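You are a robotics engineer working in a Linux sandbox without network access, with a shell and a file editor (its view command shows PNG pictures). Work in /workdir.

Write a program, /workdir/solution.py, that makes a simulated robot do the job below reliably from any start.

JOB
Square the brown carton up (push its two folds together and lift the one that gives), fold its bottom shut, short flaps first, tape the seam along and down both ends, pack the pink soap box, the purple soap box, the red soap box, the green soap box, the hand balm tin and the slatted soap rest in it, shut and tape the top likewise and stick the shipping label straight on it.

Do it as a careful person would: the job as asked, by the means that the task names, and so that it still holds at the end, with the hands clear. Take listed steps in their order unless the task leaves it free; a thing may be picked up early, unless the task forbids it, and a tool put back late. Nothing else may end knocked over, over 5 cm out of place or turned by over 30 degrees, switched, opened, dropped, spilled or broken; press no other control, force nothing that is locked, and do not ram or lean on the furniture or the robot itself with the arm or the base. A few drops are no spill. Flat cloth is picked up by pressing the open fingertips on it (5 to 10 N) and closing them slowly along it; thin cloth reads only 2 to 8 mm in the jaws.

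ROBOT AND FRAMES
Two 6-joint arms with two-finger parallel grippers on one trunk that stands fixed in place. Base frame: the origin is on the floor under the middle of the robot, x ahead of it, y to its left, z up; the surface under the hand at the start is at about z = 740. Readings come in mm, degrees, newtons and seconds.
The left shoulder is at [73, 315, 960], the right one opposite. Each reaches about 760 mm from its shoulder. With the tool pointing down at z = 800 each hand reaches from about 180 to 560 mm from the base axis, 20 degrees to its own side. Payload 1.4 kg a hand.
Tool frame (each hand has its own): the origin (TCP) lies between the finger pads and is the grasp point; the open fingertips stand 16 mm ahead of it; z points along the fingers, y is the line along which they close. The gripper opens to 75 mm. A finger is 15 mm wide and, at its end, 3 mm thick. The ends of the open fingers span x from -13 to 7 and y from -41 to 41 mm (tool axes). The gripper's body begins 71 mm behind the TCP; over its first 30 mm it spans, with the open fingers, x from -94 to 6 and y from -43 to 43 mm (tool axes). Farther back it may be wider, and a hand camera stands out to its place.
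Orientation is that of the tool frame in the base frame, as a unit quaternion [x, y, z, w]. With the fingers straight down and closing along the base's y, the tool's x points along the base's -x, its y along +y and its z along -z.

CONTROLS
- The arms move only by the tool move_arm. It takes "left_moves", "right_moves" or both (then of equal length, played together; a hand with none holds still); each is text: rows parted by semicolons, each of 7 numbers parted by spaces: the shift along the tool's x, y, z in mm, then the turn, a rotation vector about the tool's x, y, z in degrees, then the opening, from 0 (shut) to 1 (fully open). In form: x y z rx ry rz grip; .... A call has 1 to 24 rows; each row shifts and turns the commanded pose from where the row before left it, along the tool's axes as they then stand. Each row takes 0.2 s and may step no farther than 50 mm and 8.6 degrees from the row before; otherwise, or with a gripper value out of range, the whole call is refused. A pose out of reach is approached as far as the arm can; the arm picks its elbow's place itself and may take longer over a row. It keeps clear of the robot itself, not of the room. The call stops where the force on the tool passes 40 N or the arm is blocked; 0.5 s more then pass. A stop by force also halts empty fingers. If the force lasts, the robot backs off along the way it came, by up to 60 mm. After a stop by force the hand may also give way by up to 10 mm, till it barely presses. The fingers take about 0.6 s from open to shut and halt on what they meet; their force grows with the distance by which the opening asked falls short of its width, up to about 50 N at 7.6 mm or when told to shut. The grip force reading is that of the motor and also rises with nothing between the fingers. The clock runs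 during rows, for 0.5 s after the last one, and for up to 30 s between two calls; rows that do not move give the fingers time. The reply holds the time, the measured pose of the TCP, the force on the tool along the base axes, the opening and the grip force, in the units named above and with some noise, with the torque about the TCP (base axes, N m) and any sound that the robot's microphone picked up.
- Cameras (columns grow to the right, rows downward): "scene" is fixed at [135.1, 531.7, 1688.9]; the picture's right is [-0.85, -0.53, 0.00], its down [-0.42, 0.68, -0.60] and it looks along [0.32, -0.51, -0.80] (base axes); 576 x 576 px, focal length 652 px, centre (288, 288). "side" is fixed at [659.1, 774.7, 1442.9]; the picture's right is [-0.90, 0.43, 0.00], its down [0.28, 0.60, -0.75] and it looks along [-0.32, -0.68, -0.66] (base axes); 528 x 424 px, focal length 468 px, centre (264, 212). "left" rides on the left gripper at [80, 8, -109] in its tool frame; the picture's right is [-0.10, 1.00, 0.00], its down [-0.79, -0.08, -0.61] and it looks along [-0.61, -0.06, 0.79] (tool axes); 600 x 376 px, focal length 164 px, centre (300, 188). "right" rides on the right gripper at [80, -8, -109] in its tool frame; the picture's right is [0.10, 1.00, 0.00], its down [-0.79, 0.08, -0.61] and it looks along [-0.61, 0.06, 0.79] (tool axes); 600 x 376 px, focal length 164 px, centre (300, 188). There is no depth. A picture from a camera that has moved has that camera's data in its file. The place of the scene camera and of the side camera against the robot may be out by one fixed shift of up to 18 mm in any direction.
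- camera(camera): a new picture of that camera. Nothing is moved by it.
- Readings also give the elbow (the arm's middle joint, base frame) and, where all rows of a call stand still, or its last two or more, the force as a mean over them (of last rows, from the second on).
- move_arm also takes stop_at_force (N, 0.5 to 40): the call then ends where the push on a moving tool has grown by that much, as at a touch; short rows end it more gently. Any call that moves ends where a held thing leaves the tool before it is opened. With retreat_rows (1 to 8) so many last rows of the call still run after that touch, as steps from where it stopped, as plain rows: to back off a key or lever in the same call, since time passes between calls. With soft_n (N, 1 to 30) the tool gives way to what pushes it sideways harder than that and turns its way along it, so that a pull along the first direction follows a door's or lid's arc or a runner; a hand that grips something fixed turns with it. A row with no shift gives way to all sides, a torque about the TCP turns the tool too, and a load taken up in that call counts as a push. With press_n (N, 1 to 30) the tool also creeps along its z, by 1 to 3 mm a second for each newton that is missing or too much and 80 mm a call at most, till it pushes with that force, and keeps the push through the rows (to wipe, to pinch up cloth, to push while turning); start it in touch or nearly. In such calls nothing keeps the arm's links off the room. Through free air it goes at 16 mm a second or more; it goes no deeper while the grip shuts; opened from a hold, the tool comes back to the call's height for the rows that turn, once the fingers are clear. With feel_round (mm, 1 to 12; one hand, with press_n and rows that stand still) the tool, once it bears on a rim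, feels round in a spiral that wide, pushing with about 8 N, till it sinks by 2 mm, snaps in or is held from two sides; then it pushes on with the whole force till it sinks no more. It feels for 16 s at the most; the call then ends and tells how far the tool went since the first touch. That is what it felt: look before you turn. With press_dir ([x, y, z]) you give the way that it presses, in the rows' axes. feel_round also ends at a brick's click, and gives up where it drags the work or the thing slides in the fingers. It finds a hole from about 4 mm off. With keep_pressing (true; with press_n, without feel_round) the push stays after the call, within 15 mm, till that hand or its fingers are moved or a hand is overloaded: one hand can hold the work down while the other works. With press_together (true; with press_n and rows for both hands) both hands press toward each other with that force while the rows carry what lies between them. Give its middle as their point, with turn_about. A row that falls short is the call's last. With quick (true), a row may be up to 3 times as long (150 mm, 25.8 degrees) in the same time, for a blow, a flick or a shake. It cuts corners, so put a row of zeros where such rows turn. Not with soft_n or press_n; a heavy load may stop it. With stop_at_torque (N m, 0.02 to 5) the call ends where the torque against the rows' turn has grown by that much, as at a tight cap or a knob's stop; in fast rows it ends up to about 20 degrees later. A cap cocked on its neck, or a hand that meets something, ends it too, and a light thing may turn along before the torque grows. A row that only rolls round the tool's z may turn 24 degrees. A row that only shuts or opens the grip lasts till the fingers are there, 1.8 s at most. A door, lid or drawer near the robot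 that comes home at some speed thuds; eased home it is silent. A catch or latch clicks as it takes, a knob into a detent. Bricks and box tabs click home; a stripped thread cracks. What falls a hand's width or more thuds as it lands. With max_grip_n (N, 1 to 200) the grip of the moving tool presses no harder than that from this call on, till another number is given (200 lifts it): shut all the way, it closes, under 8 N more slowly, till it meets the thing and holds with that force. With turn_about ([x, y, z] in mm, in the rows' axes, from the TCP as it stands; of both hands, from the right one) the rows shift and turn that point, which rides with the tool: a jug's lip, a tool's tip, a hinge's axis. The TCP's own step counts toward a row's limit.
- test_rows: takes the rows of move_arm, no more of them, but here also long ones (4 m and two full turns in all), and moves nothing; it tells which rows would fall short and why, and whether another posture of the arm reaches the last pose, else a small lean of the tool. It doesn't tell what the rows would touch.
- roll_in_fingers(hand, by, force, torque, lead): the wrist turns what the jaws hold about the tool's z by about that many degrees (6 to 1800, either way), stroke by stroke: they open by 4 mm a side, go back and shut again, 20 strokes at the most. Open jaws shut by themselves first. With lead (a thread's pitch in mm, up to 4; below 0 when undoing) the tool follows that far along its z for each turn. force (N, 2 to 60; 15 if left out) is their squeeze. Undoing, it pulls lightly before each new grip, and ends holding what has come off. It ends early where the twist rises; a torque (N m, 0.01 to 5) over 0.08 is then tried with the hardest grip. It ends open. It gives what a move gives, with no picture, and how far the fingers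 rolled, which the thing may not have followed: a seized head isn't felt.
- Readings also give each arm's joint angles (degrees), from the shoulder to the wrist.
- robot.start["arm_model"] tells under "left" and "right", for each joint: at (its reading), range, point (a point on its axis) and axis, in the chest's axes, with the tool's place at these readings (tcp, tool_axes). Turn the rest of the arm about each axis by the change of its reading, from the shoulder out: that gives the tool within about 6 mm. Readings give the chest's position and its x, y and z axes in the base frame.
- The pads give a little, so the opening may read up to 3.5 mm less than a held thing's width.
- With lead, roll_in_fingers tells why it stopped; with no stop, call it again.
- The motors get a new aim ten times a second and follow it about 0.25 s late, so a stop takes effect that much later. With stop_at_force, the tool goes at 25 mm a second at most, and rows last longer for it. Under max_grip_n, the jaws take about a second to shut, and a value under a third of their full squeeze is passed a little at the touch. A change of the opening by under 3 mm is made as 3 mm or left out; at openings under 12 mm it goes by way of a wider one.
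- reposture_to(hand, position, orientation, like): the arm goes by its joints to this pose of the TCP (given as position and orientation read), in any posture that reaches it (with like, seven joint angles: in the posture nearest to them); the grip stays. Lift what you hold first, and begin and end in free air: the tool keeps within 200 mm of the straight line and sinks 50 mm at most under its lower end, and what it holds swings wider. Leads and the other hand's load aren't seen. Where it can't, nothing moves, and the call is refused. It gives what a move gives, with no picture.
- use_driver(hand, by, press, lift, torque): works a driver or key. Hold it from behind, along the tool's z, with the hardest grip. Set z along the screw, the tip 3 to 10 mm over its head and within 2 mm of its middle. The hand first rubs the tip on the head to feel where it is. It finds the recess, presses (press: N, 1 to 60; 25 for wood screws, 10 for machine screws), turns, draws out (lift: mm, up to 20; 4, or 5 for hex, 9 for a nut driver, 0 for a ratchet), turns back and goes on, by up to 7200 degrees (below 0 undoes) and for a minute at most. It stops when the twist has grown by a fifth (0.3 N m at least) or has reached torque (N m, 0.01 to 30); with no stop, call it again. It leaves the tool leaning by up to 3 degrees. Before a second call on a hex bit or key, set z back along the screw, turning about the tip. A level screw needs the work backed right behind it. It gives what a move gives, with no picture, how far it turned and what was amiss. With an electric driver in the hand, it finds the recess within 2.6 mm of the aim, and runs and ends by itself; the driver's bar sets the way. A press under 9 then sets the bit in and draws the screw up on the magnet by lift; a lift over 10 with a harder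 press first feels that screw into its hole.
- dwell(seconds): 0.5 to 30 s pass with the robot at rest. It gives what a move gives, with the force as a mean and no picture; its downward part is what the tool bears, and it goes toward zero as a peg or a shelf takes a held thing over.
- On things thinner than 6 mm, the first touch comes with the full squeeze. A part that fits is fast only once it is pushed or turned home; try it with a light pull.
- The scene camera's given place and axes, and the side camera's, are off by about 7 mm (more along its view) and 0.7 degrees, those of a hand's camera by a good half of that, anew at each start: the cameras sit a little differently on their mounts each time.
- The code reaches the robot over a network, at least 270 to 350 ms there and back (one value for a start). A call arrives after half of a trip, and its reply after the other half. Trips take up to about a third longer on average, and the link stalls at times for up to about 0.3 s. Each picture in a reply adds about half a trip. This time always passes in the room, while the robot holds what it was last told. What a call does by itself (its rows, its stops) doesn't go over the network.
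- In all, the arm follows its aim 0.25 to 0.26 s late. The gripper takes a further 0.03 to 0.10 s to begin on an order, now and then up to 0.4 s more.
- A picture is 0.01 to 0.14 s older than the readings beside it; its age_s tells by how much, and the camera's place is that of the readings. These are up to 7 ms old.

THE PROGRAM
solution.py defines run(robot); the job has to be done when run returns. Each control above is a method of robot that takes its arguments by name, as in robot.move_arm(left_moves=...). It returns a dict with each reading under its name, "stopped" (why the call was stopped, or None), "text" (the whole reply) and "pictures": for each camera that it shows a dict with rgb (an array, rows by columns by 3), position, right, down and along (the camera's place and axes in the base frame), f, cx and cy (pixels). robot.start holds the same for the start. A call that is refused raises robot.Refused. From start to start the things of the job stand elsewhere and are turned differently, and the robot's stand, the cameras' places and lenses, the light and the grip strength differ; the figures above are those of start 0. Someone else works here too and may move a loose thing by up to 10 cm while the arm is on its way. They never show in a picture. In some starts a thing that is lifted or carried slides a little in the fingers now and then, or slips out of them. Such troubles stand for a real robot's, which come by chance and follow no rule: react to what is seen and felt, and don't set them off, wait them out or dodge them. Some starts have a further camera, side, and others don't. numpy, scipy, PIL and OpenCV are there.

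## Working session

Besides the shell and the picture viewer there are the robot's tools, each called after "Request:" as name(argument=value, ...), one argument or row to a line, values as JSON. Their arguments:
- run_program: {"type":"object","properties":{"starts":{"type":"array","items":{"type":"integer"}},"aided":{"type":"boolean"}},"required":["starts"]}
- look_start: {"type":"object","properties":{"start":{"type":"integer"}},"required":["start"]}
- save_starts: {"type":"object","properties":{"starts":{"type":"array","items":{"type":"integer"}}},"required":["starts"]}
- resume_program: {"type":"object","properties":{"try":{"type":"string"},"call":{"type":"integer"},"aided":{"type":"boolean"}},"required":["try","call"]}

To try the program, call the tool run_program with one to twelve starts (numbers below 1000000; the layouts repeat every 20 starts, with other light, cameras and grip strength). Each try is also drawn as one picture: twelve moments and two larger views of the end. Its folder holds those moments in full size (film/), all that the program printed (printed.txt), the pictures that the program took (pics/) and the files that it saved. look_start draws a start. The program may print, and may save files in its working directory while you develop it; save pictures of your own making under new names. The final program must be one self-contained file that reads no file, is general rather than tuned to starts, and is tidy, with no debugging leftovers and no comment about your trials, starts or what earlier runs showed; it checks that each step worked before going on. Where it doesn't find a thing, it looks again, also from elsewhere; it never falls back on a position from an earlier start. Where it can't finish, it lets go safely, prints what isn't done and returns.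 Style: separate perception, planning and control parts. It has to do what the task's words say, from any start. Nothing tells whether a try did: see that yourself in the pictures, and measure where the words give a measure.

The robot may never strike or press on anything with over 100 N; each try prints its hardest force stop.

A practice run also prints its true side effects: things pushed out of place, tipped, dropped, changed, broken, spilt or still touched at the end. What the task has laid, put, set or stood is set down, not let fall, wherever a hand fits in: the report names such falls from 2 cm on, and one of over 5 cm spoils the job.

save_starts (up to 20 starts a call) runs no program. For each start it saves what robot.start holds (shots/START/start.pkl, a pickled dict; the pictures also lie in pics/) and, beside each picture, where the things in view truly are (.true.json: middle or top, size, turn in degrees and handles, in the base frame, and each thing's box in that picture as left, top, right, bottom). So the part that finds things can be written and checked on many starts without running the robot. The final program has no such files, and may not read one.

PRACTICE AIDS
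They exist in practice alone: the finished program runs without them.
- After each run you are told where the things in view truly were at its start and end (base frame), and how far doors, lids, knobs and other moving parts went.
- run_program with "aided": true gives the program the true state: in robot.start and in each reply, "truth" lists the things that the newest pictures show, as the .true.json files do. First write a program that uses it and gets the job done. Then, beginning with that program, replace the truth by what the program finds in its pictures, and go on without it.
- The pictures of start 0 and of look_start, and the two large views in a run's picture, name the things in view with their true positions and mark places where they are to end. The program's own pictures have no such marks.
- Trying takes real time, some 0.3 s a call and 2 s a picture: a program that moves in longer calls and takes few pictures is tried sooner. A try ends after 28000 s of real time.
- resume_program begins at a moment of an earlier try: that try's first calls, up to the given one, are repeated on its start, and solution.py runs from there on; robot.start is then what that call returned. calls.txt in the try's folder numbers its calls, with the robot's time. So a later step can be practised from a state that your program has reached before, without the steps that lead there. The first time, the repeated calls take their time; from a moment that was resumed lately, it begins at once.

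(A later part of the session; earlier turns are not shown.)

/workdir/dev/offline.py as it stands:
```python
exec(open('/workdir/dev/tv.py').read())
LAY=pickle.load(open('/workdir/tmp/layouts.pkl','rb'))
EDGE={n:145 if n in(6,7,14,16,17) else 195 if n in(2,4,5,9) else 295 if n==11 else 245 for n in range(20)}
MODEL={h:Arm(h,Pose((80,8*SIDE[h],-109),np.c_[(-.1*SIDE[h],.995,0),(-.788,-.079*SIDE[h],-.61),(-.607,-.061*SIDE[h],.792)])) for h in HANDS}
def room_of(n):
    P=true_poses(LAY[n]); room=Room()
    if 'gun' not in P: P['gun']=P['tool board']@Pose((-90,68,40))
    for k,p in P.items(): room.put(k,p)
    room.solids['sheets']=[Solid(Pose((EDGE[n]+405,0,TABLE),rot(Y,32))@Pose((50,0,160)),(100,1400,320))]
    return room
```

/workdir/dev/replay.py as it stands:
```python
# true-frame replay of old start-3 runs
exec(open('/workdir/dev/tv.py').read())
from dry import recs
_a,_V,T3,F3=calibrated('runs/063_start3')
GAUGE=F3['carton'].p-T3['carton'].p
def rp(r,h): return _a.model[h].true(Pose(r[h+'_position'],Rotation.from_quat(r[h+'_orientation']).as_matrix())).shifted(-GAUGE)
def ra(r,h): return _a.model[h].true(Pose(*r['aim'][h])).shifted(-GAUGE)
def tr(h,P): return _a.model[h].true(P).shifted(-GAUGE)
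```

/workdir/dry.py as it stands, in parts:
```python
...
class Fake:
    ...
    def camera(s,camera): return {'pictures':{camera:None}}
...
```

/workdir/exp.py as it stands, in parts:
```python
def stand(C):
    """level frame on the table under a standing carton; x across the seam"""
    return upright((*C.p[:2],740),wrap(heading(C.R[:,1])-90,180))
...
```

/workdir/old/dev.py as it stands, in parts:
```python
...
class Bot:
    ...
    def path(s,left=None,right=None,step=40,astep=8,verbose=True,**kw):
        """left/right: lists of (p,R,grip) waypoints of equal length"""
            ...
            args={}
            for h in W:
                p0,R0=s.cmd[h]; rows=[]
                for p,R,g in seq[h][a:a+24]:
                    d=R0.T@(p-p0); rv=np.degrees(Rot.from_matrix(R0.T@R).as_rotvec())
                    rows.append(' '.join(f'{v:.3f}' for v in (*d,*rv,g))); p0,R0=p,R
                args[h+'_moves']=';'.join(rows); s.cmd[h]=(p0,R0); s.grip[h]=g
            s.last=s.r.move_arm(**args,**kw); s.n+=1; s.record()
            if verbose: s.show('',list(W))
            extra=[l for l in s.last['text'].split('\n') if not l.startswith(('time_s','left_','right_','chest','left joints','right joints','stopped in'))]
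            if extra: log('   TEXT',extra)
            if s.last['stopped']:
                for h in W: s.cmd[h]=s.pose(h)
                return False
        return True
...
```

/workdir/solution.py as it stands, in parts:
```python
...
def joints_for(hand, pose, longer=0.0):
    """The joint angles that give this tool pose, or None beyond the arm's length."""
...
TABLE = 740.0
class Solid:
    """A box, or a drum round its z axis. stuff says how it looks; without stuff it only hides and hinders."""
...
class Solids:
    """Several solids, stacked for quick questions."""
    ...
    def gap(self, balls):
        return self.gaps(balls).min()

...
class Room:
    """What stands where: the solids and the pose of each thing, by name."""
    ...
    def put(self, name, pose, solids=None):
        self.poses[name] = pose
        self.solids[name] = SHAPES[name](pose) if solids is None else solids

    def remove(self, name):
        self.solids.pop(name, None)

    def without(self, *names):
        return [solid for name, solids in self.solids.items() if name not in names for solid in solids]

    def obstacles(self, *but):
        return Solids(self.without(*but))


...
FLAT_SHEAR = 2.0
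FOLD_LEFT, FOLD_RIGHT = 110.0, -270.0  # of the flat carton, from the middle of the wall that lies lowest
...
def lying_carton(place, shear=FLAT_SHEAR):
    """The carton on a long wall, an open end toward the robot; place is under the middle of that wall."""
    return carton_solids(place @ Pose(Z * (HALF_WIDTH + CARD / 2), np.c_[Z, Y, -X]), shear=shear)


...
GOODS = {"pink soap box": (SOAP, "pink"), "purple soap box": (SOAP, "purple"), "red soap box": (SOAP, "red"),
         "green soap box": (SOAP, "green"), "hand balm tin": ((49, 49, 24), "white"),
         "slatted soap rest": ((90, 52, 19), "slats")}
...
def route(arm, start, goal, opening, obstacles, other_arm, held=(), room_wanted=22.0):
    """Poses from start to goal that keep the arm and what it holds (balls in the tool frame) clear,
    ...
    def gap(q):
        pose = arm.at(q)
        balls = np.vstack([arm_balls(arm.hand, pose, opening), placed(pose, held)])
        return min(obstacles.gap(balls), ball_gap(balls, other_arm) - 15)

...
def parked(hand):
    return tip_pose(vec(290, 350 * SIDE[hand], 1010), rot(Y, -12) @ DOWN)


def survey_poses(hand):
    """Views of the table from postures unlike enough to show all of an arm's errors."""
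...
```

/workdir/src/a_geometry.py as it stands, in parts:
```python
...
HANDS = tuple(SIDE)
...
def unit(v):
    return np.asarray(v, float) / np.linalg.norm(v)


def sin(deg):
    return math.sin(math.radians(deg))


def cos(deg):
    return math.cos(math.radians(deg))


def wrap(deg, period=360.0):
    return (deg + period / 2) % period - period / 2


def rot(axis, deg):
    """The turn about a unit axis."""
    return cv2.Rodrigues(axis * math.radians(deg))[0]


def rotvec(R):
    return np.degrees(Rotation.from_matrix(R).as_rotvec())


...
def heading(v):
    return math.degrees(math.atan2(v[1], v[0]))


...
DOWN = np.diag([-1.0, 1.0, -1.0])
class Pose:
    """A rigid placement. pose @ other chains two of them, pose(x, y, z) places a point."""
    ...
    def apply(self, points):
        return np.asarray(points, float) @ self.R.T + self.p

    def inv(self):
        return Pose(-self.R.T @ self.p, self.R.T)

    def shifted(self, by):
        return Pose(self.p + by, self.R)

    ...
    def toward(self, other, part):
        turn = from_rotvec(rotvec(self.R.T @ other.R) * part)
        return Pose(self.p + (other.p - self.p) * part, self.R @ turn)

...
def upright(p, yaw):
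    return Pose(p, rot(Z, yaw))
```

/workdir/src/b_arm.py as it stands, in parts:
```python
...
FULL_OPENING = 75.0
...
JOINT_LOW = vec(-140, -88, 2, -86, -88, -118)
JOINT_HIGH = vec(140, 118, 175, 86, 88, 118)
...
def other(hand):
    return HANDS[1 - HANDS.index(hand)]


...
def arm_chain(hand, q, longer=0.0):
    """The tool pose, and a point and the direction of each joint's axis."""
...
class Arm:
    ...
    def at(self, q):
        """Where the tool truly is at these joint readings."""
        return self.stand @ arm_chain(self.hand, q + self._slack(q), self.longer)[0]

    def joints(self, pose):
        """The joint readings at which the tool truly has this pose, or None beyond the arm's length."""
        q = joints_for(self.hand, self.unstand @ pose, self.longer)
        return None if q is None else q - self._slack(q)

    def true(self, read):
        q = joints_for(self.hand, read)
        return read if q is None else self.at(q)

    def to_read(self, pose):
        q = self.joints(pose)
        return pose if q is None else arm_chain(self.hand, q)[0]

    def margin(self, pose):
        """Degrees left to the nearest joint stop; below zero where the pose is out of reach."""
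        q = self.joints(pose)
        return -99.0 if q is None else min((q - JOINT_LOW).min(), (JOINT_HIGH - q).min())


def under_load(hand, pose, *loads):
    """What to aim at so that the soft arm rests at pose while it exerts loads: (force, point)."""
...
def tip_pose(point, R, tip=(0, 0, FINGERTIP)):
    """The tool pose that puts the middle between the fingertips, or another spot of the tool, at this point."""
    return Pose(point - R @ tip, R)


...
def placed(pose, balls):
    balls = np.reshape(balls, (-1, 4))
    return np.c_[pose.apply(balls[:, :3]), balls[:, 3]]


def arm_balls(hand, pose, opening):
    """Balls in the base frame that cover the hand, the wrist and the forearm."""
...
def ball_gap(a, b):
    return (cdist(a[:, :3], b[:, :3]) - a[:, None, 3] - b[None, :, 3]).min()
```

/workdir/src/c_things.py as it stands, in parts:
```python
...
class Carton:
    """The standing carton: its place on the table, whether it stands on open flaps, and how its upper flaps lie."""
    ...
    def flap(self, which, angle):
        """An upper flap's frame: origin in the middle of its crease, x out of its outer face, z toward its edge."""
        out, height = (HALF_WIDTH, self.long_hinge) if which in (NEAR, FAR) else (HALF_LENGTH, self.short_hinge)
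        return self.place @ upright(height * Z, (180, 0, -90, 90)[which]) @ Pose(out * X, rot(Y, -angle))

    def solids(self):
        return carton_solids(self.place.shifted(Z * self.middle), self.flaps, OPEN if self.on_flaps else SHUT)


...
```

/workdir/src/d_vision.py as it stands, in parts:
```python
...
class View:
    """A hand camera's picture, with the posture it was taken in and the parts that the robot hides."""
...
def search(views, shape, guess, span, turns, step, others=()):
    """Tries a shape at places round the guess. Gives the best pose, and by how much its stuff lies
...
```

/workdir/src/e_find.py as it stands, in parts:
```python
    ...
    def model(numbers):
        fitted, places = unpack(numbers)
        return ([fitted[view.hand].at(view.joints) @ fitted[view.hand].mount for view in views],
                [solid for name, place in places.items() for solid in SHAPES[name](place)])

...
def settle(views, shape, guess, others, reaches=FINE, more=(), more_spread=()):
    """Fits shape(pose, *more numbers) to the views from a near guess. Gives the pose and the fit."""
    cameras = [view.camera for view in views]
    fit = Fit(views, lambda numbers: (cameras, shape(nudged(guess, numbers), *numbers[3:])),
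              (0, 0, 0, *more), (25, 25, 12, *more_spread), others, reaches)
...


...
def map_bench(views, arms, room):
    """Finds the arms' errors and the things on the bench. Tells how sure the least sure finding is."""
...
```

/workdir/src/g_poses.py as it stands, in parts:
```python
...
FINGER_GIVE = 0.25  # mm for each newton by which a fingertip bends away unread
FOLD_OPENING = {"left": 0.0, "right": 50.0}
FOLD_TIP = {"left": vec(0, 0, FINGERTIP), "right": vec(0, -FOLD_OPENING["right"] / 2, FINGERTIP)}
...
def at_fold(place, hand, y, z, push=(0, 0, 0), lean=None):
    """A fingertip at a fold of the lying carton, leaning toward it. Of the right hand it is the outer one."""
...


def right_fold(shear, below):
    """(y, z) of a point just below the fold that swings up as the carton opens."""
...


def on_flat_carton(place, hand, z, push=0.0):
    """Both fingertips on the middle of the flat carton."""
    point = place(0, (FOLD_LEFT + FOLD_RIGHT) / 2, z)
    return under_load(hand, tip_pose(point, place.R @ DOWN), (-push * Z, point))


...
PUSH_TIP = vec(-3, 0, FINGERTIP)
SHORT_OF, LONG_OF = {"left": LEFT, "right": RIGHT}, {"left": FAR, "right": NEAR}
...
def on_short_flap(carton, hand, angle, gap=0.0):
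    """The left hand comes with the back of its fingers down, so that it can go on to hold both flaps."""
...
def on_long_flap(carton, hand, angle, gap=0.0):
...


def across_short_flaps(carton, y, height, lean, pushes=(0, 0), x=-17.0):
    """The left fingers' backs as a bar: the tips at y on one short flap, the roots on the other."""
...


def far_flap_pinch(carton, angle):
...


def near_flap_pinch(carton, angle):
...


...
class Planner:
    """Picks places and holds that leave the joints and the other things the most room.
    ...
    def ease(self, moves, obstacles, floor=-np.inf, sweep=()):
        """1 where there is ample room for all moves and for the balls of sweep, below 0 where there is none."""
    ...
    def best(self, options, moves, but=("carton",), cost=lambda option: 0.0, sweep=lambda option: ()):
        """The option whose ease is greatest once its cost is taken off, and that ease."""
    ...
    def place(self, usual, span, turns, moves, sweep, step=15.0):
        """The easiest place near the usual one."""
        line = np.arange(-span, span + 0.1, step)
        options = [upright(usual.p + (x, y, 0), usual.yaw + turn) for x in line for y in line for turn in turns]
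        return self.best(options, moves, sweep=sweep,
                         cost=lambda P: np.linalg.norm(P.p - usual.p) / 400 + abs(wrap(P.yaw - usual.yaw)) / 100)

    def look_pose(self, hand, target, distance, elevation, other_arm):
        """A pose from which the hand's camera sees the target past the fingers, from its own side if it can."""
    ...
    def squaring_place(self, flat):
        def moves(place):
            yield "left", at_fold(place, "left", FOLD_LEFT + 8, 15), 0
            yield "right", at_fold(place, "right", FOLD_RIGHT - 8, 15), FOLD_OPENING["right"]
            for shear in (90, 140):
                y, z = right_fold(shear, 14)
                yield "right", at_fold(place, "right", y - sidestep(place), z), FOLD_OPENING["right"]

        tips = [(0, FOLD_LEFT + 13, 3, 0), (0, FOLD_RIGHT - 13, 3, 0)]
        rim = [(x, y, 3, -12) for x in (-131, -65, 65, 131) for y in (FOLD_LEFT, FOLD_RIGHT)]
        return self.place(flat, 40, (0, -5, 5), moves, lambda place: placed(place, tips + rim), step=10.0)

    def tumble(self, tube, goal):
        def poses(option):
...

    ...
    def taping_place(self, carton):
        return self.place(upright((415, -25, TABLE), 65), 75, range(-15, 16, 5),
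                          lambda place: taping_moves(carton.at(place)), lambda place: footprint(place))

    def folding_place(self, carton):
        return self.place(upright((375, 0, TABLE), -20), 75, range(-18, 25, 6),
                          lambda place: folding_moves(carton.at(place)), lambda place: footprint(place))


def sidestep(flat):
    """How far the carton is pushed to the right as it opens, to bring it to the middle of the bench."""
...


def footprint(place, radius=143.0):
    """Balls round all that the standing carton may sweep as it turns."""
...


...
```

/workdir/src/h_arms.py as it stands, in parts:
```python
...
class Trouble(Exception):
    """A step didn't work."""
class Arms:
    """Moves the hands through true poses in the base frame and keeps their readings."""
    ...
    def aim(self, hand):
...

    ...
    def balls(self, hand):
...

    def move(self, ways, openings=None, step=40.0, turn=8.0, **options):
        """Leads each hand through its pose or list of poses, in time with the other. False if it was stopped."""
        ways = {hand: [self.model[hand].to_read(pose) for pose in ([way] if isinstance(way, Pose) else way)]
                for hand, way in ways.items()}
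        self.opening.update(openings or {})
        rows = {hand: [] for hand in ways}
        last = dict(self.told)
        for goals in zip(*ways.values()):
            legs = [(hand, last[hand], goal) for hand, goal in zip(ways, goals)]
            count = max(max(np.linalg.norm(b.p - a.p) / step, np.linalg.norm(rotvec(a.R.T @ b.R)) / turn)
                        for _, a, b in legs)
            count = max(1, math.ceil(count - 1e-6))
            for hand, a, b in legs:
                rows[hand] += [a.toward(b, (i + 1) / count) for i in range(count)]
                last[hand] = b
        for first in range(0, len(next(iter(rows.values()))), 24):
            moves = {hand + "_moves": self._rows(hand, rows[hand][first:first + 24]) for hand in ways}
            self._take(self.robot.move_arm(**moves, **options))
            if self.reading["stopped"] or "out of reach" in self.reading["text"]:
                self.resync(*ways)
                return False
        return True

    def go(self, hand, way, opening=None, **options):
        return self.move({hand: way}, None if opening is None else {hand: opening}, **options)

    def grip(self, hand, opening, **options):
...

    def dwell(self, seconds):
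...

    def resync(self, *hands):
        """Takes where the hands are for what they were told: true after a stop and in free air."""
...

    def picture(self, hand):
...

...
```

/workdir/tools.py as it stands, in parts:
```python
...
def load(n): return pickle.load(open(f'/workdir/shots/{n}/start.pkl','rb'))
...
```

```bash
cd /workdir; python3 - <<'EOF'
s=open('src/g_poses.py').read()
s=s.replace('''        return self.place(flat, 40, (0, -5, 5), moves, lambda place: placed(place, tips + rim), step=10.0)
''','''        sweep = lambda place: placed(place, tips + rim)
        if flat.p[0] > 355 and self.ease(moves(flat), self.room.obstacles("table", "carton"), sweep=sweep(flat)) > 0.55:
            return flat
        options = [upright((x, flat.p[1] + y, TABLE), turn)
                   for x in range(365, 450, 15) for y in range(-100, 101, 5) for turn in (-6, 0, 6)]
        return self.best(options, moves, sweep=sweep, cost=lambda place: apart(place, flat) / 400)[0]
''')
s=s.replace('''        return self.best(options, moves, sweep=sweep,
                         cost=lambda P: np.linalg.norm(P.p - usual.p) / 400 + abs(wrap(P.yaw - usual.yaw)) / 100)
''','''        return self.best(options, moves, sweep=sweep, cost=lambda place: apart(place, usual) / 400)[0]
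''')
s=s.replace("lambda place: footprint(place))","footprint)")
s=s.replace('''        return self.place(upright((375, 0, TABLE), -20), 75, range(-18, 25, 6),''','''        return self.place(upright((375, 0, TABLE), -20), 75, range(-18, 25, 6),''')
open('src/g_poses.py','w').write(s)

s=open('src/a_geometry.py').read()
s=s.rstrip('\n')+'''


def apart(a, b, reach=150.0):
    """About how far a point within reach of the origin moves between two poses."""
    return np.linalg.norm(a.p - b.p) + reach * math.radians(np.linalg.norm(rotvec(a.R.T @ b.R)))


'''
open('src/a_geometry.py','w').write(s)

s=open('src/b_arm.py').read()
s=s.replace('''        return pose if q is None else arm_chain(self.hand, q)[0]
''','''        return pose if q is None else arm_chain(self.hand, np.clip(q, JOINT_LOW, JOINT_HIGH))[0]
''')
open('src/b_arm.py','w').write(s)

s=open('src/h_arms.py').read()
s=s.replace('''        """Leads each hand through its pose or list of poses, in time with the other. False if it was stopped."""''','''        """Leads each hand through its pose or list of poses, in time with the other.
        False if it ended early at a touch that the options asked for."""''')
s=s.replace('''            if self.reading["stopped"] or "out of reach" in self.reading["text"]:
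                self.resync(*ways)
                return False
        return True
''','''            if self.reading["stopped"] or "out of reach" in self.reading["text"]:
                self.resync(*ways)
                if "stop_at_force" in options:
                    return False
                raise Trouble(f"a move ended early ({self.reading['stopped'] or 'out of reach'})")
        return True
''')
open('src/h_arms.py','w').write(s.rstrip('\n')+'\n\n\n')

s=open('src/e_find.py').read()
s=s.rstrip('\n')+'''


PULL_IN = (10, 6, 4, 3, 2, 2)


def find_lying(views, guess, shears, span, others):
    """The carton on a long wall, opened to about one of these angles: its place, its angle, and how sure that is."""
    turns = range(-span // 5, span // 5 + 1, 4)
    tried = [(*search(views, lambda place: lying_carton(place, shear), guess, span, turns, 5), shear) for shear in shears]
    place, _, shear = max(tried, key=lambda found: found[1])
    place, fit = settle(views, lying_carton, place, others, PULL_IN, (shear,), (8,))
    return place, fit.numbers[3], fit.share


def find_standing(views, expected, span, others):
    """The standing carton with its upper flaps as they are, and how sure that is."""
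    def shape(place, *flaps):
        return expected.at(place, flaps or None).solids()

    guess = search(views, shape, expected.place, span, range(-span // 3, span // 3 + 1, 5), 5)[0] if span else expected.place
    place, fit = settle(views, shape, guess, others, PULL_IN, expected.flaps, (10,) * 4)
    return expected.at(place, fit.numbers[3:]), fit.share


'''
open('src/e_find.py','w').write(s)
EOF
cat > src/i_cell.py <<'EOF'
# --------------------------------------------------------------------------------------
# Control: moving and looking
# --------------------------------------------------------------------------------------
SURE = 0.55


class Cell:
    """The robot at its bench, with what it knows of the things there."""

    def __init__(self, robot):
        self.arms, self.room = Arms(robot), Room()
        self.plan = Planner(self.arms.model, self.room)
        self.grey = dict.fromkeys(HANDS)
        self.carton = self.shear = self.gun_home = None

    def travel(self, hand, goal, opening=None, held=(), but=(), aim=lambda pose: pose):
        """Takes a hand to goal through free air. aim makes up for a load."""
        arms = self.arms
        width = max(arms.width(hand), opening or 0)
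        way, short = route(arms.model[hand], arms.pose(hand), goal, width, self.room.obstacles(*but),
                           arms.balls(other(hand)), held)
        if short: log(f"   route {hand} short {short:.0f}")  #DEV
        if short > 20:
            raise Trouble(f"no free way for the {hand} hand")
        arms.go(hand, [aim(pose) for pose in way], opening, step=48, turn=8.5)

    def park(self, *hands):
        for hand in hands:
            if apart(self.arms.pose(hand), parked(hand)) > 20:
                self.travel(hand, parked(hand))

    def view(self, hand):
        arms = self.arms
        view = View(arms.picture(hand), arms.model[hand], arms.width(hand), arms.balls(other(hand)), self.grey[hand])
        self.grey[hand] = view.grey
        keep_view(view)  #DEV
        return view

    def look(self, target, hands=HANDS, distance=340.0, elevation=50.0):
        for hand in hands:
            self.travel(hand, self.plan.look_pose(hand, target, distance, elevation, self.arms.balls(other(hand))), 0)
        return [self.view(hand) for hand in hands]

    def look_for(self, what, target, finder, hands=HANDS, distance=340.0):
        """Looks till finder(views, span) is sure: first near the target, then farther round and from elsewhere."""
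        for span, farther, elevation in ((45, 0, 50), (135, 60, 70), (225, 90, 40)):
            views = self.look(target, hands, distance + farther, elevation)
            if finder(views, span) >= SURE or finder(views, span + 90) >= SURE:
                return views
        raise Trouble(f"the {what} can't be found")

    def touch(self, hand, beyond):
        """Moves toward beyond till the hand touches something. Gives its pose there."""
        self.arms.go(hand, beyond, stop_at_force=4)
        return self.arms.pose(hand)

    def pinch(self, hand, what, least, most, force=200):
        width = self.arms.grip(hand, 0, max_grip_n=force)
        if not least <= width <= most:
            raise Trouble(f"the {what} isn't in the fingers")
        return width

    def note_lying(self, views, span, shears=None):
        place, shear, sure = find_lying(views, self.room.poses["carton"], shears or (self.shear,), span,
                                        self.room.without("table", "carton"))
        log(f"   lying {fp(place)} shear {shear:.0f} sure {sure:.2f}"); truth(self, None)  #DEV
        if sure >= SURE:
            self.set_lying(place, shear)
        return sure

    def set_lying(self, place, shear):
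        self.shear = shear
        self.room.put("carton", place, lying_carton(place, shear))

    def note_standing(self, views, span):
        carton, sure = find_standing(views, self.carton, span, self.room.without("table", "carton"))
        log(f"   standing {fp(carton.place)} flaps {np.round(carton.flaps)} sure {sure:.2f}"); truth(self, None)  #DEV
        if sure >= SURE:
            self.set_standing(carton)
        return sure

    def set_standing(self, carton):
        self.carton = carton
        self.room.put("carton", carton.place, carton.solids())

    def look_at_carton(self):
        self.look_for("carton", self.carton.place(0, 0, self.carton.middle + 30), self.note_standing)
        return self.carton


EOF
cat > src/j_steps.py <<'EOF'
# --------------------------------------------------------------------------------------
# Control: the steps of the job
# --------------------------------------------------------------------------------------
def survey(cell):
    """Looks over the bench from many postures, to find the things and how the arms truly stand."""
    cell.room.solids["unknown"] = [Solid(Pose((450, 0, TABLE + 55)), (700, 1400, 90)),
                                   Solid(Pose((700, 0, 900), rot(Y, SHEET_LEAN)), (100, 900, 500))]
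    cell.park("left")
    views = []
    for hand in reversed(HANDS):
        for pose in survey_poses(hand):
            cell.travel(hand, pose, 0)
            views.append(cell.view(hand))
        cell.park(hand)
    cell.room.remove("unknown")
    sure = map_bench(views, cell.arms.model, cell.room)
    log("   sure", np.array(sure) * 10); log_things(cell)  #DEV
    if min(sure) < 0.3:
        raise Trouble("not all things on the bench can be made out")
    cell.shear = FLAT_SHEAR


def look_at_lying(cell, shears):
    middle = cell.room.poses["carton"](0, -80 * cos(cell.shear), 80 * sin(cell.shear))
    cell.look_for("carton", middle, lambda views, span: cell.note_lying(views, span, shears))
    return cell.room.poses["carton"]


def slide_flat_carton(cell):
    """Slides the flat carton till a fingertip fits at each fold."""
    for _ in range(4):
        flat = cell.room.poses["carton"]
        goal = cell.plan.squaring_place(flat)
        log("   squaring place", fp(goal))  #DEV
        if apart(flat, goal) < 8:
            return
        cell.park("left")
        cell.travel("right", on_flat_carton(flat, "right", 50), FULL_OPENING)
        cell.arms.go("right", [on_flat_carton(flat, "right", 12), on_flat_carton(flat, "right", 6, 10)], step=12)
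        lead = 6 * unit(goal.p - flat.p + 0.01)
        cell.arms.go("right", [on_flat_carton(goal.shifted(lead), "right", 6, 10), on_flat_carton(goal, "right", 8),
                               on_flat_carton(goal, "right", 50)], step=12, turn=3)
        cell.set_lying(goal, cell.shear)
        look_at_lying(cell, (FLAT_SHEAR,))


def square_up(cell):
    """Opens the flat carton, and bends it well past square so that it springs back to square."""
    arms = cell.arms
    if cell.shear < 12:
        slide_flat_carton(cell)
    flat = cell.room.poses["carton"]
    fold_y, fold_z = right_fold(cell.shear, 0)
    cell.travel("left", at_fold(flat, "left", FOLD_LEFT + 20, 110, lean=15), FOLD_OPENING["left"])
    cell.travel("right", at_fold(flat, "right", fold_y - 20, fold_z + 100), FOLD_OPENING["right"])
    if cell.note_lying([cell.view(hand) for hand in HANDS], 45) < SURE or apart(cell.room.poses["carton"], flat) > 15:
        raise Trouble("the carton has been moved")
    flat = cell.room.poses["carton"]
    left_y, right_y = FOLD_LEFT + 11, fold_y - 15

    def tip(hand):
        return flat.inv().apply(arms.pose(hand).apply(FOLD_TIP[hand]))

    def table_level(hand, y, lean):
        arms.go(hand, [at_fold(flat, hand, y, 40, lean=lean), at_fold(flat, hand, y, 14, lean=lean)], step=25)
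        cell.touch(hand, at_fold(flat, hand, y, -12, lean=lean))
        log("   level", hand, tip(hand))  #DEV
        if tip(hand)[2] > 4:
            raise Trouble("a fingertip doesn't get down to the table")
        return tip(hand)[2]

    def push(force, y, z, left_z, shift=0.0, down=0.0, step=10.0):
        give = FINGER_GIVE * force
        arms.move({"left": at_fold(flat, "left", FOLD_LEFT - give - shift, left_z, (0, -force, 0)),
                   "right": at_fold(flat, "right", y + give - shift, z, (0, force, -down))}, step=step)
        log(f"   push {force} y {y - shift:.0f} z {z:.0f}", tip("left"), tip("right"))  #DEV
        if tip("right")[1] > y - shift + 35 or tip("left")[1] < FOLD_LEFT - shift - 35:
            raise Trouble("a fingertip slid over a fold")

    low = table_level("left", left_y, 15) + 3
    arms.go("left", [at_fold(flat, "left", left_y, low, lean=15), at_fold(flat, "left", left_y - 4, low)])
    if cell.shear < 12:
        level = table_level("right", right_y, None) + 5
        arms.go("right", at_fold(flat, "right", right_y, level))
        for force, lift in ((0, 0), (10, 0), (20, 0), (28, 0), (28, 15), (28, 30)):
            push(force, FOLD_RIGHT - 1, level + lift, low, down=-force * lift / 380, step=8)
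        truth(cell, "lifted")  #DEV
    else:
        arms.go("right", at_fold(flat, "right", right_y, fold_z - cell.shear / 5), step=25)
    for shear, force in ((20, 10), (30, 5), (45, 3), (60, 3)):
        if shear > cell.shear:
            push(force, *right_fold(shear, shear / 5 - 4), low)
    aside = sidestep(flat)
    for shear, part in ((60, 0), (70, 0.5), (80, 1), (92, 1)):
        push(2, *right_fold(max(shear, cell.shear), 10), low + 11, part * aside, down=5 * (shear > 90))
    truth(cell, "up")  #DEV
    tube = flat @ Pose(-(aside + 4) * Y)
    arms.go("left", [at_fold(tube, "left", FOLD_LEFT + 40, 30), at_fold(tube, "left", FOLD_LEFT + 130, 130, lean=20)], step=25)
    arms.go("right", [at_fold(tube, "right", *right_fold(shear, 10), (0, 0, -4)) for shear in (105, 120, 130, 140)], step=10)
    arms.dwell(2)
    truth(cell, "over")  #DEV
    arms.go("right", [at_fold(tube, "right", *right_fold(shear, 4)) for shear in (130, 120, 110, 100, 90)]
            + [at_fold(tube, "right", *right_fold(90, -50))], step=15)
    cell.set_lying(tube, 87)
    look_at_lying(cell, (87,))
    if cell.shear < 80:
        raise Trouble("the carton sprang back")


def stand_up(cell):
    """Stands the squared carton on its top flaps, bottom up."""
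    arms, tube = cell.arms, cell.room.poses["carton"]
    carton = Carton(tube, on_flaps=True)
    carton = carton.at(cell.plan.folding_place(carton))
    hand, way = cell.plan.tumble(tube, carton.place)
    log("   tumble", hand, "to", fp(carton.place))  #DEV
    cell.park(other(hand))
    cell.travel(hand, way[0], 60)
    arms.go(hand, way[1], step=15)
    cell.pinch(hand, "flap", 1.5, 6)
    truth(cell, "pinched")  #DEV
    arms.go(hand, way[2:-2], step=20, turn=6)
    truth(cell, "hanging")  #DEV
    arms.go(hand, way[-2], step=8)
    arms.grip(hand, 30)
    arms.go(hand, way[-1], step=25)
    cell.set_standing(carton)
    cell.look_at_carton()


def push_flaps(cell, which, pose, angles):
    """Folds two flaps at once through these angles. Each hand aims ahead by as much as it was seen to lag."""
    arms, carton = cell.arms, cell.carton
    lead = {hand: np.zeros(3) for hand in HANDS}
    for last, angle in zip(angles, angles[1:]):
        axes = {hand: carton.flap(which[hand], angle).R for hand in HANDS}
        arms.move({hand: [pose(carton, hand, part).shifted(axes[hand] @ lead[hand]) for part in ((last + angle) / 2, angle)]
                   for hand in HANDS}, step=15)
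        for hand in HANDS:
            lag = pose(carton, hand, angle).apply(PUSH_TIP) - arms.pose(hand).apply(PUSH_TIP)
            lead[hand] += axes[hand].T @ lag * (1 if angle < 45 else 0.7)
            lead[hand] *= min(1, 35 / np.linalg.norm(lead[hand]))
        log(f"   flaps {angle}", *lead.values()); truth(cell, "")  #DEV


def fold_short_flaps(cell):
    """Folds the short flaps in, and the far long flap over them far enough to keep them down."""
    arms, carton = cell.arms, cell.carton
    for hand in HANDS:
        cell.travel(hand, on_short_flap(carton, hand, 0, 40).shifted(15 * Z), 20)
    arms.move({hand: on_short_flap(carton, hand, 0, 18) for hand in HANDS})
    push_flaps(cell, SHORT_OF, on_short_flap, (0, 15, 27, 40, 55, 72, 91))
    arms.move({"right": arms.aim("right").shifted(carton.place.R @ (25 * X)),
               "left": across_short_flaps(carton, 47, 3, 28, (4, 0), x=-5)}, {"left": 0}, step=15)
    arms.go("left", [across_short_flaps(carton, y, height, lean) for y, height, lean in ((22, 7, 28), (-47, 9, 30), (-47, 1, 32))],
            step=15)
    arms.go("left", across_short_flaps(carton, -47, -1, 38, (4, 4)), turn=4)
    truth(cell, "bar")  #DEV
    pressing = arms.pose("right")
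    arms.go("right", [pressing.shifted(carton.place.R @ away) for away in ((0, -25, 30), (0, -70, 100))], step=25)
    arms.go("right", [far_flap_pinch(carton, 0) @ Pose(-60 * Z), far_flap_pinch(carton, 0)], 45, step=25)
    cell.pinch("right", "flap", 1.5, 6)
    arms.go("right", [far_flap_pinch(carton, angle) for angle in (15, 30, 45)], turn=5)
    truth(cell, "t45")  #DEV
    arms.go("left", [across_short_flaps(carton, -47, 22, 35), across_short_flaps(carton, -20, 100, 30, x=-30)], step=25)
    arms.go("right", far_flap_pinch(carton, 60), turn=5)
    arms.dwell(5)
    truth(cell, "t60")  #DEV
    arms.go("right", far_flap_pinch(carton, 35))
    arms.grip("right", 25)
    arms.go("right", far_flap_pinch(carton, 33) @ Pose(-70 * Z))
    cell.set_standing(carton.at(flaps=(0, 31, 85, 85)))
    cell.look_at_carton()


def turn_to_tape(cell):
    """Takes the carton by its near flap to where it is taped, and bends that flap over its crease's stiff start."""
    arms, carton = cell.arms, cell.carton
    goal = cell.plan.taping_place(carton)
    log("   taping place", fp(goal))  #DEV
    cell.park("right")
    hold = near_flap_pinch(carton, carton.flaps[NEAR])
    cell.travel("left", hold @ Pose(-60 * Z), 45)
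    arms.go("left", hold, step=25)
    cell.pinch("left", "flap", 1.5, 6)
    arms.go("left", [near_flap_pinch(carton.at(carton.place.toward(goal, part).shifted(2 * Z)), 0)
                     for part in np.linspace(0, 1.03, 9)[1:]], step=20, turn=5)
    carton = carton.at(goal)
    truth(cell, "turned")  #DEV
    arms.go("left", [near_flap_pinch(carton, angle) for angle in (0, 12, 24, 35)], turn=5)
    arms.dwell(3)
    truth(cell, "t35")  #DEV
    arms.go("left", near_flap_pinch(carton, 20))
    arms.grip("left", 20)
    arms.go("left", near_flap_pinch(carton, 20) @ Pose(-70 * Z))
    cell.set_standing(carton.at(flaps=(18, 26, 84, 84)))
    cell.look_at_carton()


def fold_long_flaps(cell):
    arms, carton = cell.arms, cell.carton
    for hand in HANDS:
        cell.travel(hand, on_long_flap(carton, hand, 15, 40).shifted(15 * Z), 50)
    arms.move({hand: on_long_flap(carton, hand, 15, 14) for hand in HANDS})
    push_flaps(cell, LONG_OF, on_long_flap, (15, 25, 35, 45, 57, 70, 83, 95))
    arms.dwell(8)
    arms.move({hand: [on_long_flap(carton, hand, angle, gap) for angle, gap in ((75, 3), (55, 3), (40, 3), (30, 35))]
               for hand in HANDS}, step=25)
    cell.set_standing(carton.at(flaps=(51, 51, 87, 87)))
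    cell.look_at_carton()


STEPS = [survey, square_up, stand_up, fold_short_flaps, turn_to_tape, fold_long_flaps]
EOF
cat > src/y_dev.py <<'EOF'


# ---------------- development hooks ----------------
import pickle, time, traceback, glob, os
np.set_printoptions(precision=1,suppress=True,linewidth=250)
class D: f=None; n=0; seen={}; all={}; nv=0; step=''; aided=False; cell=None
def log(*a):
    if D.f is None: D.f=open('log.txt','w')
    print(*a,file=D.f,flush=True)
def fp(P): return f"({P.p[0]:.0f},{P.p[1]:.0f},{P.yaw:.1f})"
def freeze(o):
    if isinstance(o,dict): return {k:freeze(v) for k,v in o.items()}
    if type(o) in (list,tuple): return type(o)(freeze(v) for v in o)
    if type(o).__name__ in ('Pose','Solid','Room','Carton','Arm','View'): return {'__c':type(o).__name__,**freeze(o.__dict__)}
    return o
def thaw(o):
    if isinstance(o,dict):
        d={k:thaw(v) for k,v in o.items() if k!='__c'}
        if '__c' not in o: return d
        x=object.__new__(globals()[o['__c']]); x.__dict__.update(d); return x
    if type(o) in (list,tuple): return type(o)(thaw(v) for v in o)
    return o
def state(c): return freeze(dict(cell={k:v for k,v in c.__dict__.items() if k not in('arms','plan')},told=c.arms.told,opening=c.arms.opening,model=c.arms.model,n=D.n,all=D.all))
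def keep_view(v):
    pickle.dump(dict(view=freeze({k:x for k,x in v.__dict__.items()}),truth=D.seen,step=D.step,state=state(D.cell)),open(f'v{D.n:04d}_{v.hand[0]}.pkl','wb'))
class Spy:
    def __init__(s,r): s.r=r; s.start=r.start; s.Refused=r.Refused
    def __getattr__(s,k):
        def call(**kw):
            r=getattr(s.r,k)(**kw); D.n+=1
            if k=='camera':
                D.seen={t['name']:t for t in r.get('truth',[])}; D.all.update(D.seen)
            else:
                a=D.cell.arms
                with open('rec.pkl','ab') as f: pickle.dump(dict(n=D.n,step=D.step,aim={h:(a.told[h].p,a.told[h].R) for h in HANDS},**{q:v for q,v in r.items() if q not in('pictures','truth')}),f)
                extra=[l for l in r['text'].split('\n') if not l.startswith(('time_s','left_','right_','chest','stops so far','left joints','right joints'))]
                if extra and 'stop_at_force' not in kw: log(f'   TEXT[{D.n}]',[e[:160] for e in extra])
            return r
        return call
def true_carton(T):
    A=[];B=[]
    for w,(y,z) in {'front':(0,-81.7),'back':(0,81.7),'left':(111.7,0),'right':(-111.7,0)}.items():
        t=T.get('brown carton' if w=='front' else f'brown carton {w} wall')
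        if t: A.append((0,y,z)); B.append(t['centre'])
        for e,k in (('bottom',-1),('top',1)):
            t=T.get(f'brown carton {w} {e} flap')
            if t: A.append((k*(46.5 if y else 50.5),y,z)); B.append(t['pivot'])
    A=np.array(A,float);B=np.array(B,float)
    if len(A)<3: return None
    R=Rotation.align_vectors(B-B.mean(0),A-A.mean(0))[0].as_matrix(); return Pose(B.mean(0)-R@A.mean(0),R)
def truth(cell,tag,cam='scene'):
    """log the true carton; with a tag a scene picture is taken first"""
    if not D.aided: return
    if tag is not None:
        r=cell.arms.robot.camera(camera=cam)
        if tag: cv2.imwrite(f's{D.n:04d}_{tag}.jpg',r['pictures'][cam]['rgb'][...,::-1])
    T=D.seen; C=true_carton(T); lw=T.get('brown carton left wall',{}).get('now'); txt=''
    if C is not None and lw is not None and lw<75 or C is None:
        t=T.get('brown carton'); txt=f"front {t['centre']} {wrap(t['yaw']+90,180)}" if t else ''
    else:
        yaw=wrap(heading(C.R[:,1])-90,180) if abs(C.R[2,1])<.7 else heading(C.R[:,2])
        txt=f"({C.p[0]:.0f},{C.p[1]:.0f},{yaw:.1f}) z{C.p[2]-TABLE:.0f} up{C.R[2]*57}"
        if cell.carton is not None and abs(C.R[2,0])>.9:
            W=upright(C.p,cell.carton.place.yaw+wrap(yaw-cell.carton.place.yaw,180)).inv(); fl=['?']*4
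            for k,t in T.items():
                if 'flap' in k and 'carton' in k:
                    p=W.apply(t['pivot'])
                    if p[2]>0: fl[int(p[0]>0) if abs(p[0])>abs(p[1]) else 2+int(p[1]>0)]=f"{t['now']:.0f}"
            txt+=' flaps '+' '.join(fl)
        else: txt+=' '+' '.join(f"{''.join(w[0] for w in k[13:].split()).upper()}={t['now']:.0f}" for k,t in T.items() if 'flap' in k and 'carton' in k and abs(t['now'])>2 and abs(t['now']-90)>2)
    log(f"      [{D.n}] TRUE {tag or ''} {txt} shear {lw}")
def log_things(cell):
    o=[]
    for n,k,f in (('gun','red tape gun',lambda t:(t['handles'][0],t['yaw'])),('feeder','shipping label',lambda t:(t['centre'],t['yaw']+90)),('carton','brown carton',lambda t:(t['centre'],t['yaw']+90))):
        if k in D.all: p,y=f(D.all[k]); P=cell.room.poses[n]; o.append(f"{n} {fp(P)} err {np.r_[P.p[:2]-p[:2],wrap(P.yaw-y,180)]}")
    log('  ',*o)
def run(robot):
    D.aided='truth' in robot.start; first=0; ck=None
    if robot.start['time_s']>1:
        for f in sorted(glob.glob(f"/workdir/runs/*/ck_*_{robot.start['time_s']:.1f}.pkl")):
            c=pickle.load(open(f,'rb'))
            if np.allclose(c['at'],robot.start['left_position'],atol=1): ck=c
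        Arms.__init__=lambda s,r:s.__dict__.update(robot=r,reading=r.start,heard=[],**{k:thaw(ck[k]) for k in('told','opening','model')})
    cell=D.cell=Cell(Spy(robot))
    if ck:
        cell.__dict__.update(thaw(ck['cell'])); cell.plan.room=cell.room; first=ck['next']; D.n=ck['n']; D.all=ck['all']
    t0=time.time()
    try:
        for i,step in enumerate(STEPS[:globals().get('UPTO',99)]):
            if i<first: continue
            D.step=step.__name__; log(f"== {i} {D.step} [{D.n}] t={cell.arms.reading['time_s']} real {time.time()-t0:.0f}")
            do(cell,step) if 'do' in globals() else step(cell)
            cell.arms.dwell(.5); r=cell.arms.reading
            pickle.dump(dict(state(cell),next=i+1,at=r['left_position']),open(f"ck_{i:02d}_{r['time_s']:.1f}.pkl",'wb'))
        log(f"== END [{D.n}] t={cell.arms.reading['time_s']} real {time.time()-t0:.0f}")
    except Exception as e:
        log(f'!! [{D.n}]',repr(e),[f"{f.name}:{f.lineno}" for f in traceback.extract_tb(e.__traceback__)[1:]]); truth(cell,'fail')
EOF
cat > mk <<'EOF'
#!/bin/bash
# ./mk [python line]: dev build;  ./mk final: the program alone
cd /workdir
if [ "$1" = final ]; then cat src/[a-x]_*.py | grep -v '#DEV' > solution.py; else (cat src/[a-x]_*.py src/y_dev.py; echo "$1") > solution.py; fi
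python3 -m py_compile solution.py
EOF
cat > base.py <<'EOF'
import sys,glob,pickle,os,time; sys.path.insert(0,'/workdir')
for _f in sorted(glob.glob('/workdir/src/[a-y]_*.py')): exec(compile(open(_f).read(),_f,'exec'))
np.set_printoptions(precision=1,suppress=True,linewidth=250)
log=print
EOF
cat > lg <<'EOF'
#!/bin/bash
# ./lg RUN [start] [from-pattern]
for d in $(ls -d /workdir/runs/$(printf %03d $1)_start${2:-*}); do echo "#### ${d##*/}"; sed -n "/${3:-.}/,\$p" $d/log.txt | sed 's/  */ /g; s/\[ /[/g; s/\. / /g; s/\.\]/]/g' | cut -c1-220; done
EOF
cat > dev/dryrun.py <<'EOF'
"""kinematic dry run on a layout: perfect arms, vision replaced by expectation. python3 dev/dryrun.py 3 16"""
exec(open('/workdir/dev/offline.py').read())
from dry import Fake
import tools
def dry(n,verbose=False):
    global log,truth,keep_view,log_things
    log=print if verbose else (lambda *a:None); truth=keep_view=log_things=lambda *a:None
    f=Fake(tools.load(n)); f.start['pictures']=tools.load(n)['pictures']; cell=Cell(f); r=room_of(n)
    r.solids['sheets']=[Solid(Pose((EDGE[n]+(403 if n==16 else 440),0,TABLE),rot(Y,32))@Pose((50,0,160)),(100,1400,320))]
    cell.room.poses.update(r.poses); cell.room.solids.update(r.solids); C=r.poses['carton']; cell.set_lying(upright(C.p,wrap(C.yaw,180)),2)
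    cell.view=lambda h:None; cell.note_lying=cell.note_standing=lambda *a:1; cell.pinch=lambda h,w,a,b,*k:cell.arms.grip(h,(a+b)/2)
    if 'dry_patch' in globals(): dry_patch(cell)
    cell.arms.go('left',parked('left')); cell.arms.go('right',parked('right')); out=[]
    for step in STEPS[1:]:
        f.trace=[]; t0=time.time(); n0=f.r['time_s']
        step(cell); O={k:Solids(v) for k,v in cell.room.solids.items() if k not in('carton','table','gun','goods') and v and k not in GOODS}; m=99; g=(99,''); gg=99
        for t in f.trace[::2]:
            P={h:cell.arms.model[h].true(Pose(t[h+'_position'],Rotation.from_quat(t[h+'_orientation']).as_matrix())) for h in HANDS}
            B={h:arm_balls(h,P[h],t[h+'_gripper_width']) for h in HANDS}; gg=min(gg,ball_gap(*B.values()))
            for h in HANDS: m=min(m,cell.arms.model[h].margin(P[h])); g=min(g,*[(o.gap(B[h]),k) for k,o in O.items()])
        out.append(f"{step.__name__[:9]} m{m:.0f} g{g[0]:.0f}{g[1][:2]} a{gg:.0f} {f.r['time_s']-n0:.0f}s")
    print(n,*out,sep=' | ')
if __name__=='__main__':
    if os.path.exists('/workdir/dev/drypatch.py'): exec(open('/workdir/dev/drypatch.py').read())
    for n in sys.argv[1:]:
        if n!='-v': dry(int(n),'-v' in sys.argv)
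EOF
sed -i 's/if tip("right")\[1\] > y - shift + 35 or/if "dry" not in globals() and tip("right")[1] > y - shift + 35 or "dry" not in globals() and/' src/j_steps.py
python3 dev/dryrun.py 3 16 19 4 8; sed -i 's/"dry" not in globals() and //g' src/j_steps.py
```

```text
3 | square_up m10 g6to a49 39s | stand_up m8 g20ro a52 24s | fold_shor m8 g99 a1 26s | turn_to_t m7 g99 a64 17s | fold_long m11 g99 a17 11s
16 | square_up m10 g8go a49 39s | stand_up m10 g12ro a68 18s | fold_shor m7 g99 a-2 26s | turn_to_t m7 g96ro a46 16s | fold_long m14 g99 a18 11s
19 | square_up m10 g0to a50 39s | stand_up m10 g20ro a74 18s | fold_shor m7 g99 a-2 26s | turn_to_t m7 g99 a80 16s | fold_long m12 g99 a17 11s
4 | square_up m-99 g17go a42 40s | stand_up m10 g8ro a43 17s | fold_shor m8 g99 a1 26s | turn_to_t m7 g99 a57 17s | fold_long m12 g99 a17 11s
8 | square_up m10 g13to a54 38s | stand_up m10 g16ro a71 20s | fold_shor m7 g99 a-2 26s | turn_to_t m7 g99 a80 16s | fold_long m11 g99 a17 11s
```

```bash
cd /workdir; python3 - <<'EOF'
s=open('dev/dryrun.py').read()
s=s.replace("            for h in HANDS: m=min(","            if verbose:\n                for h in HANDS:\n                    if cell.arms.model[h].margin(P[h])<3: print('  LOW',t['time_s'],h,P[h].p,cell.arms.model[h].joints(P[h]))\n            for h in HANDS: m=min(")
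s=s.replace("from dry import Fake","from dry import Fake\n_s=open('/workdir/src/j_steps.py').read().replace('raise Trouble(\"a fingertip slid','Trouble(\"'); exec(_s)")
open('dev/dryrun.py','w').write(s)
EOF
python3 dev/dryrun.py 4 19 -v | grep -v 'push\|flaps' | head -30
```

```text
   squaring place (380,200,-6.0)
   squaring place (380,200,-6.0)
   level left [ -0. 121. -12.]
   level right [  -0.  -281.9  -12. ]
  LOW 8.6 right [372.9 114.9 760.7] None
  LOW 9.0 right [371.6 120.4 764. ] None
  LOW 9.4 right [371.6 120.4 785. ] None
  LOW 9.8 right [371.6 120.4 806. ] None
  LOW 10.2 right [371.6 120.4 806. ] None
  LOW 10.6 right [371.6 120.4 806. ] None
  LOW 11.0 right [371.6 120.4 806. ] None
  LOW 11.4 right [371.6 120.4 806. ] None
   tumble right to (345,0,-20.0)
   taping place (415,5,65.0)
4 | square_up m-99 g17go a42 40s | stand_up m10 g8ro a43 17s | fold_shor m8 g99 a1 26s | turn_to_t m7 g99 a57 17s | fold_long m12 g99 a17 11s
   squaring place (395,31,-6.0)
   squaring place (395,31,-6.0)
   level left [ -0. 121. -12.]
   level right [  -0.  -281.9  -12. ]
   tumble right to (345,0,-20.0)
   taping place (415,-25,65.0)
19 | square_up m10 g0to a50 39s | stand_up m10 g20ro a74 18s | fold_shor m7 g99 a-2 26s | turn_to_t m7 g99 a80 16s | fold_long m12 g99 a17 11s
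```

```bash
cd /workdir; python3 - <<'EOF'
s=open('src/g_poses.py').read()
s=s.replace('''            for shear in (90, 140):
''','''            yield "left", at_fold(place, "left", FOLD_LEFT - 10, 30, (0, -SQUEEZE, 0)), 0
            yield "right", at_fold(place, "right", FOLD_RIGHT + 10, 30, (0, SQUEEZE, 0)), FOLD_OPENING["right"]
            for shear in (90, 140):
''')
s=s.replace('''FOLD_OPENING = {''','''SQUEEZE = 28.0
FOLD_OPENING = {''',1)
open('src/g_poses.py','w').write(s)
s=open('src/j_steps.py').read()
s=s.replace("(28, 0), (28, 15), (28, 30))","(SQUEEZE, 0), (SQUEEZE, 15), (SQUEEZE, 30))")
open('src/j_steps.py','w').write(s)
EOF
python3 dev/dryrun.py 4 5 11 -v | grep -v 'push\|flaps\|level' | head -30
```

```text
   squaring place (380,200,-6.0)
   squaring place (380,200,-6.0)
  LOW 8.6 right [372.9 114.9 760.7] None
  LOW 9.0 right [371.6 120.4 764. ] None
  LOW 9.4 right [371.6 120.4 785. ] None
  LOW 9.8 right [371.6 120.4 806. ] None
  LOW 10.2 right [371.6 120.4 806. ] None
  LOW 10.6 right [371.6 120.4 806. ] None
  LOW 11.0 right [371.6 120.4 806. ] None
  LOW 11.4 right [371.6 120.4 806. ] None
   tumble right to (345,0,-20.0)
   taping place (415,5,65.0)
4 | square_up m-99 g17go a42 40s | stand_up m10 g8ro a43 17s | fold_shor m8 g99 a1 26s | turn_to_t m7 g99 a57 17s | fold_long m12 g99 a17 11s
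   squaring place (365,80,-6.0)
   squaring place (365,80,-6.0)
   tumble right to (345,0,-20.0)
   taping place (415,-25,65.0)
5 | square_up m10 g1to a51 40s | stand_up m10 g4ro a82 18s | fold_shor m7 g99 a-2 26s | turn_to_t m7 g99 a82 16s | fold_long m12 g99 a17 11s
   squaring place (440,101,-6.0)
   squaring place (440,101,-6.0)
  LOW 5.4 right [432.7  42.5 796.5] None
  LOW 5.8 right [432.7  42.5 777.5] None
  LOW 6.2 right [432.7  42.5 762. ] None
   tumble right to (345,0,-20.0)
   taping place (415,-25,65.0)
11 | square_up m-99 g19go a46 39s | stand_up m10 g34ro a52 18s | fold_shor m8 g99 a1 26s | turn_to_t m7 g99 a62 17s | fold_long m12 g99 a17 11s
```

```bash
cd /workdir; cat > tmp/r2.py <<'EOF'
exec(open('/workdir/dev/offline.py').read())
for place in (upright((388,60,740),2),upright((440,101,740),-6),upright((380,150,740),0)):
  for F in (0,10,28):
    P=at_fold(place,'right',-270,5,(0,F,0)); print(F,P.p,P.R[:,2]*57,joints_for('right',P))
EOF
python3 tmp/r2.py; grep -n "def under_load" -A12 runs/014_start3/solution.py; grep -n "STIFF" runs/014_start3/solution.py
```

```text
0 [ 396.8 -191.   767.9] [ -0.6  17.6 -54.2] [  8.8  40.3 103.4  34.2  17.9   7.2]
10 [ 397.2 -165.8  776.9] [ -0.9  24.4 -51.5] [  9.5  40.2 103.3  33.   25.1   9.3]
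28 [ 395.8 -124.4  800. ] [ -2.   35.5 -44.5] [ 10.6  40.1 103.1  30.9  38.2  13.3]
0 [ 413.7 -148.8  767.9] [  1.8  17.5 -54.2] [13.7 42.2 99.8 31.8 16.9 20.6]
10 [ 421.4 -122.8  778.3] [  3.1  24.4 -51.4] [14.3 42.1 99.5 28.5 23.6 22.8]
28 [430.4 -80.  804.3] [  3.8  35.6 -44.3] [15.5 41.8 99.  22.6 35.8 26.7]
0 [ 380.  -101.2  767.9] [ -0.   17.6 -54.2] [ 22.1  40.3 103.5  29.3  16.6  23.1]
10 [385.7 -74.3 778.6] [  0.6  24.6 -51.4] [ 22.7  40.1 103.2  25.6  23.2  25.3]
28 [391.4 -30.6 805.4] [  0.3  35.9 -44.2] [ 23.8  39.8 102.7  19.   35.1  29.2]
150:def under_load(hand, pose, force, at=None):
151-    """What to command so that the soft arm rests at pose while it exerts force at a point."""
152-    q = joints_for(hand, pose)
153-    if q is None:
154-        return pose
155-    _, points, axes = arm_chain(hand, q)
156-    at = pose(0, 0, FINGERTIP) if at is None else at
157-    torque = np.cross(axes, at - points) @ np.asarray(force, float) / 1000
158-    return arm_chain(hand, q + np.degrees(torque / JOINT_STIFFNESS))[0]
159-
160-
161-def tip_pose(point, R):
162-    """The tool pose that puts the middle between the fingertips at this point."""
102:JOINT_STIFFNESS = vec(300, 300, 300, 15, 14, 11)
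158:    return arm_chain(hand, q + np.degrees(torque / JOINT_STIFFNESS))[0]
```

```bash
cd /workdir; python3 - <<'EOF'
s=open('src/g_poses.py').read()
s=s.replace('''def on_flat_carton(place, hand, z, push=0.0):
    """Both fingertips on the middle of the flat carton."""
    point = place(0, (FOLD_LEFT + FOLD_RIGHT) / 2, z)
    return under_load(hand, tip_pose(point, place.R @ DOWN), (-push * Z, point))''','''def on_flat_carton(place, z, push=0.0):
    """The right fingertips on top of the flat carton."""
    point = place(0, FOLD_RIGHT + 85, z)
    return under_load("right", tip_pose(point, place.R @ rot(Y, -8) @ rot(X, 6) @ DOWN), (-push * Z, point))''')
s=s.replace("place.R @ rot(Y, -8) @ rot(X, 6) @ DOWN","place.R @ rot(Y, -10) @ DOWN")
open('src/g_poses.py','w').write(s)
s=open('src/j_steps.py').read()
import re
s=re.sub(r'on_flat_carton\(([a-z.()]+), "right", ',r'on_flat_carton(\1, ',s)
open('src/j_steps.py','w').write(s)
EOF
grep -n on_flat src/j_steps.py; python3 dev/dryrun.py 4 11 17 && ./mk
```

```text
38:        cell.travel("right", on_flat_carton(flat, 50), FULL_OPENING)
39:        cell.arms.go("right", [on_flat_carton(flat, 12), on_flat_carton(flat, 6, 10)], step=12)
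41:        cell.arms.go("right", [on_flat_carton(goal.shifted(lead), 6, 10), on_flat_carton(goal, 8),
42:                               on_flat_carton(goal, 50)], step=12, turn=3)
4 | square_up m10 g17go a43 39s | stand_up m10 g8ro a43 17s | fold_shor m8 g99 a1 26s | turn_to_t m7 g99 a57 17s | fold_long m12 g99 a17 11s
11 | square_up m10 g19go a47 39s | stand_up m10 g34ro a52 18s | fold_shor m8 g99 a1 26s | turn_to_t m7 g99 a62 17s | fold_long m12 g99 a17 11s
17 | square_up m10 g8go a49 40s | stand_up m10 g5ro a47 18s | fold_shor m8 g99 a1 26s | turn_to_t m7 g99 a64 17s | fold_long m11 g99 a17 11s
```

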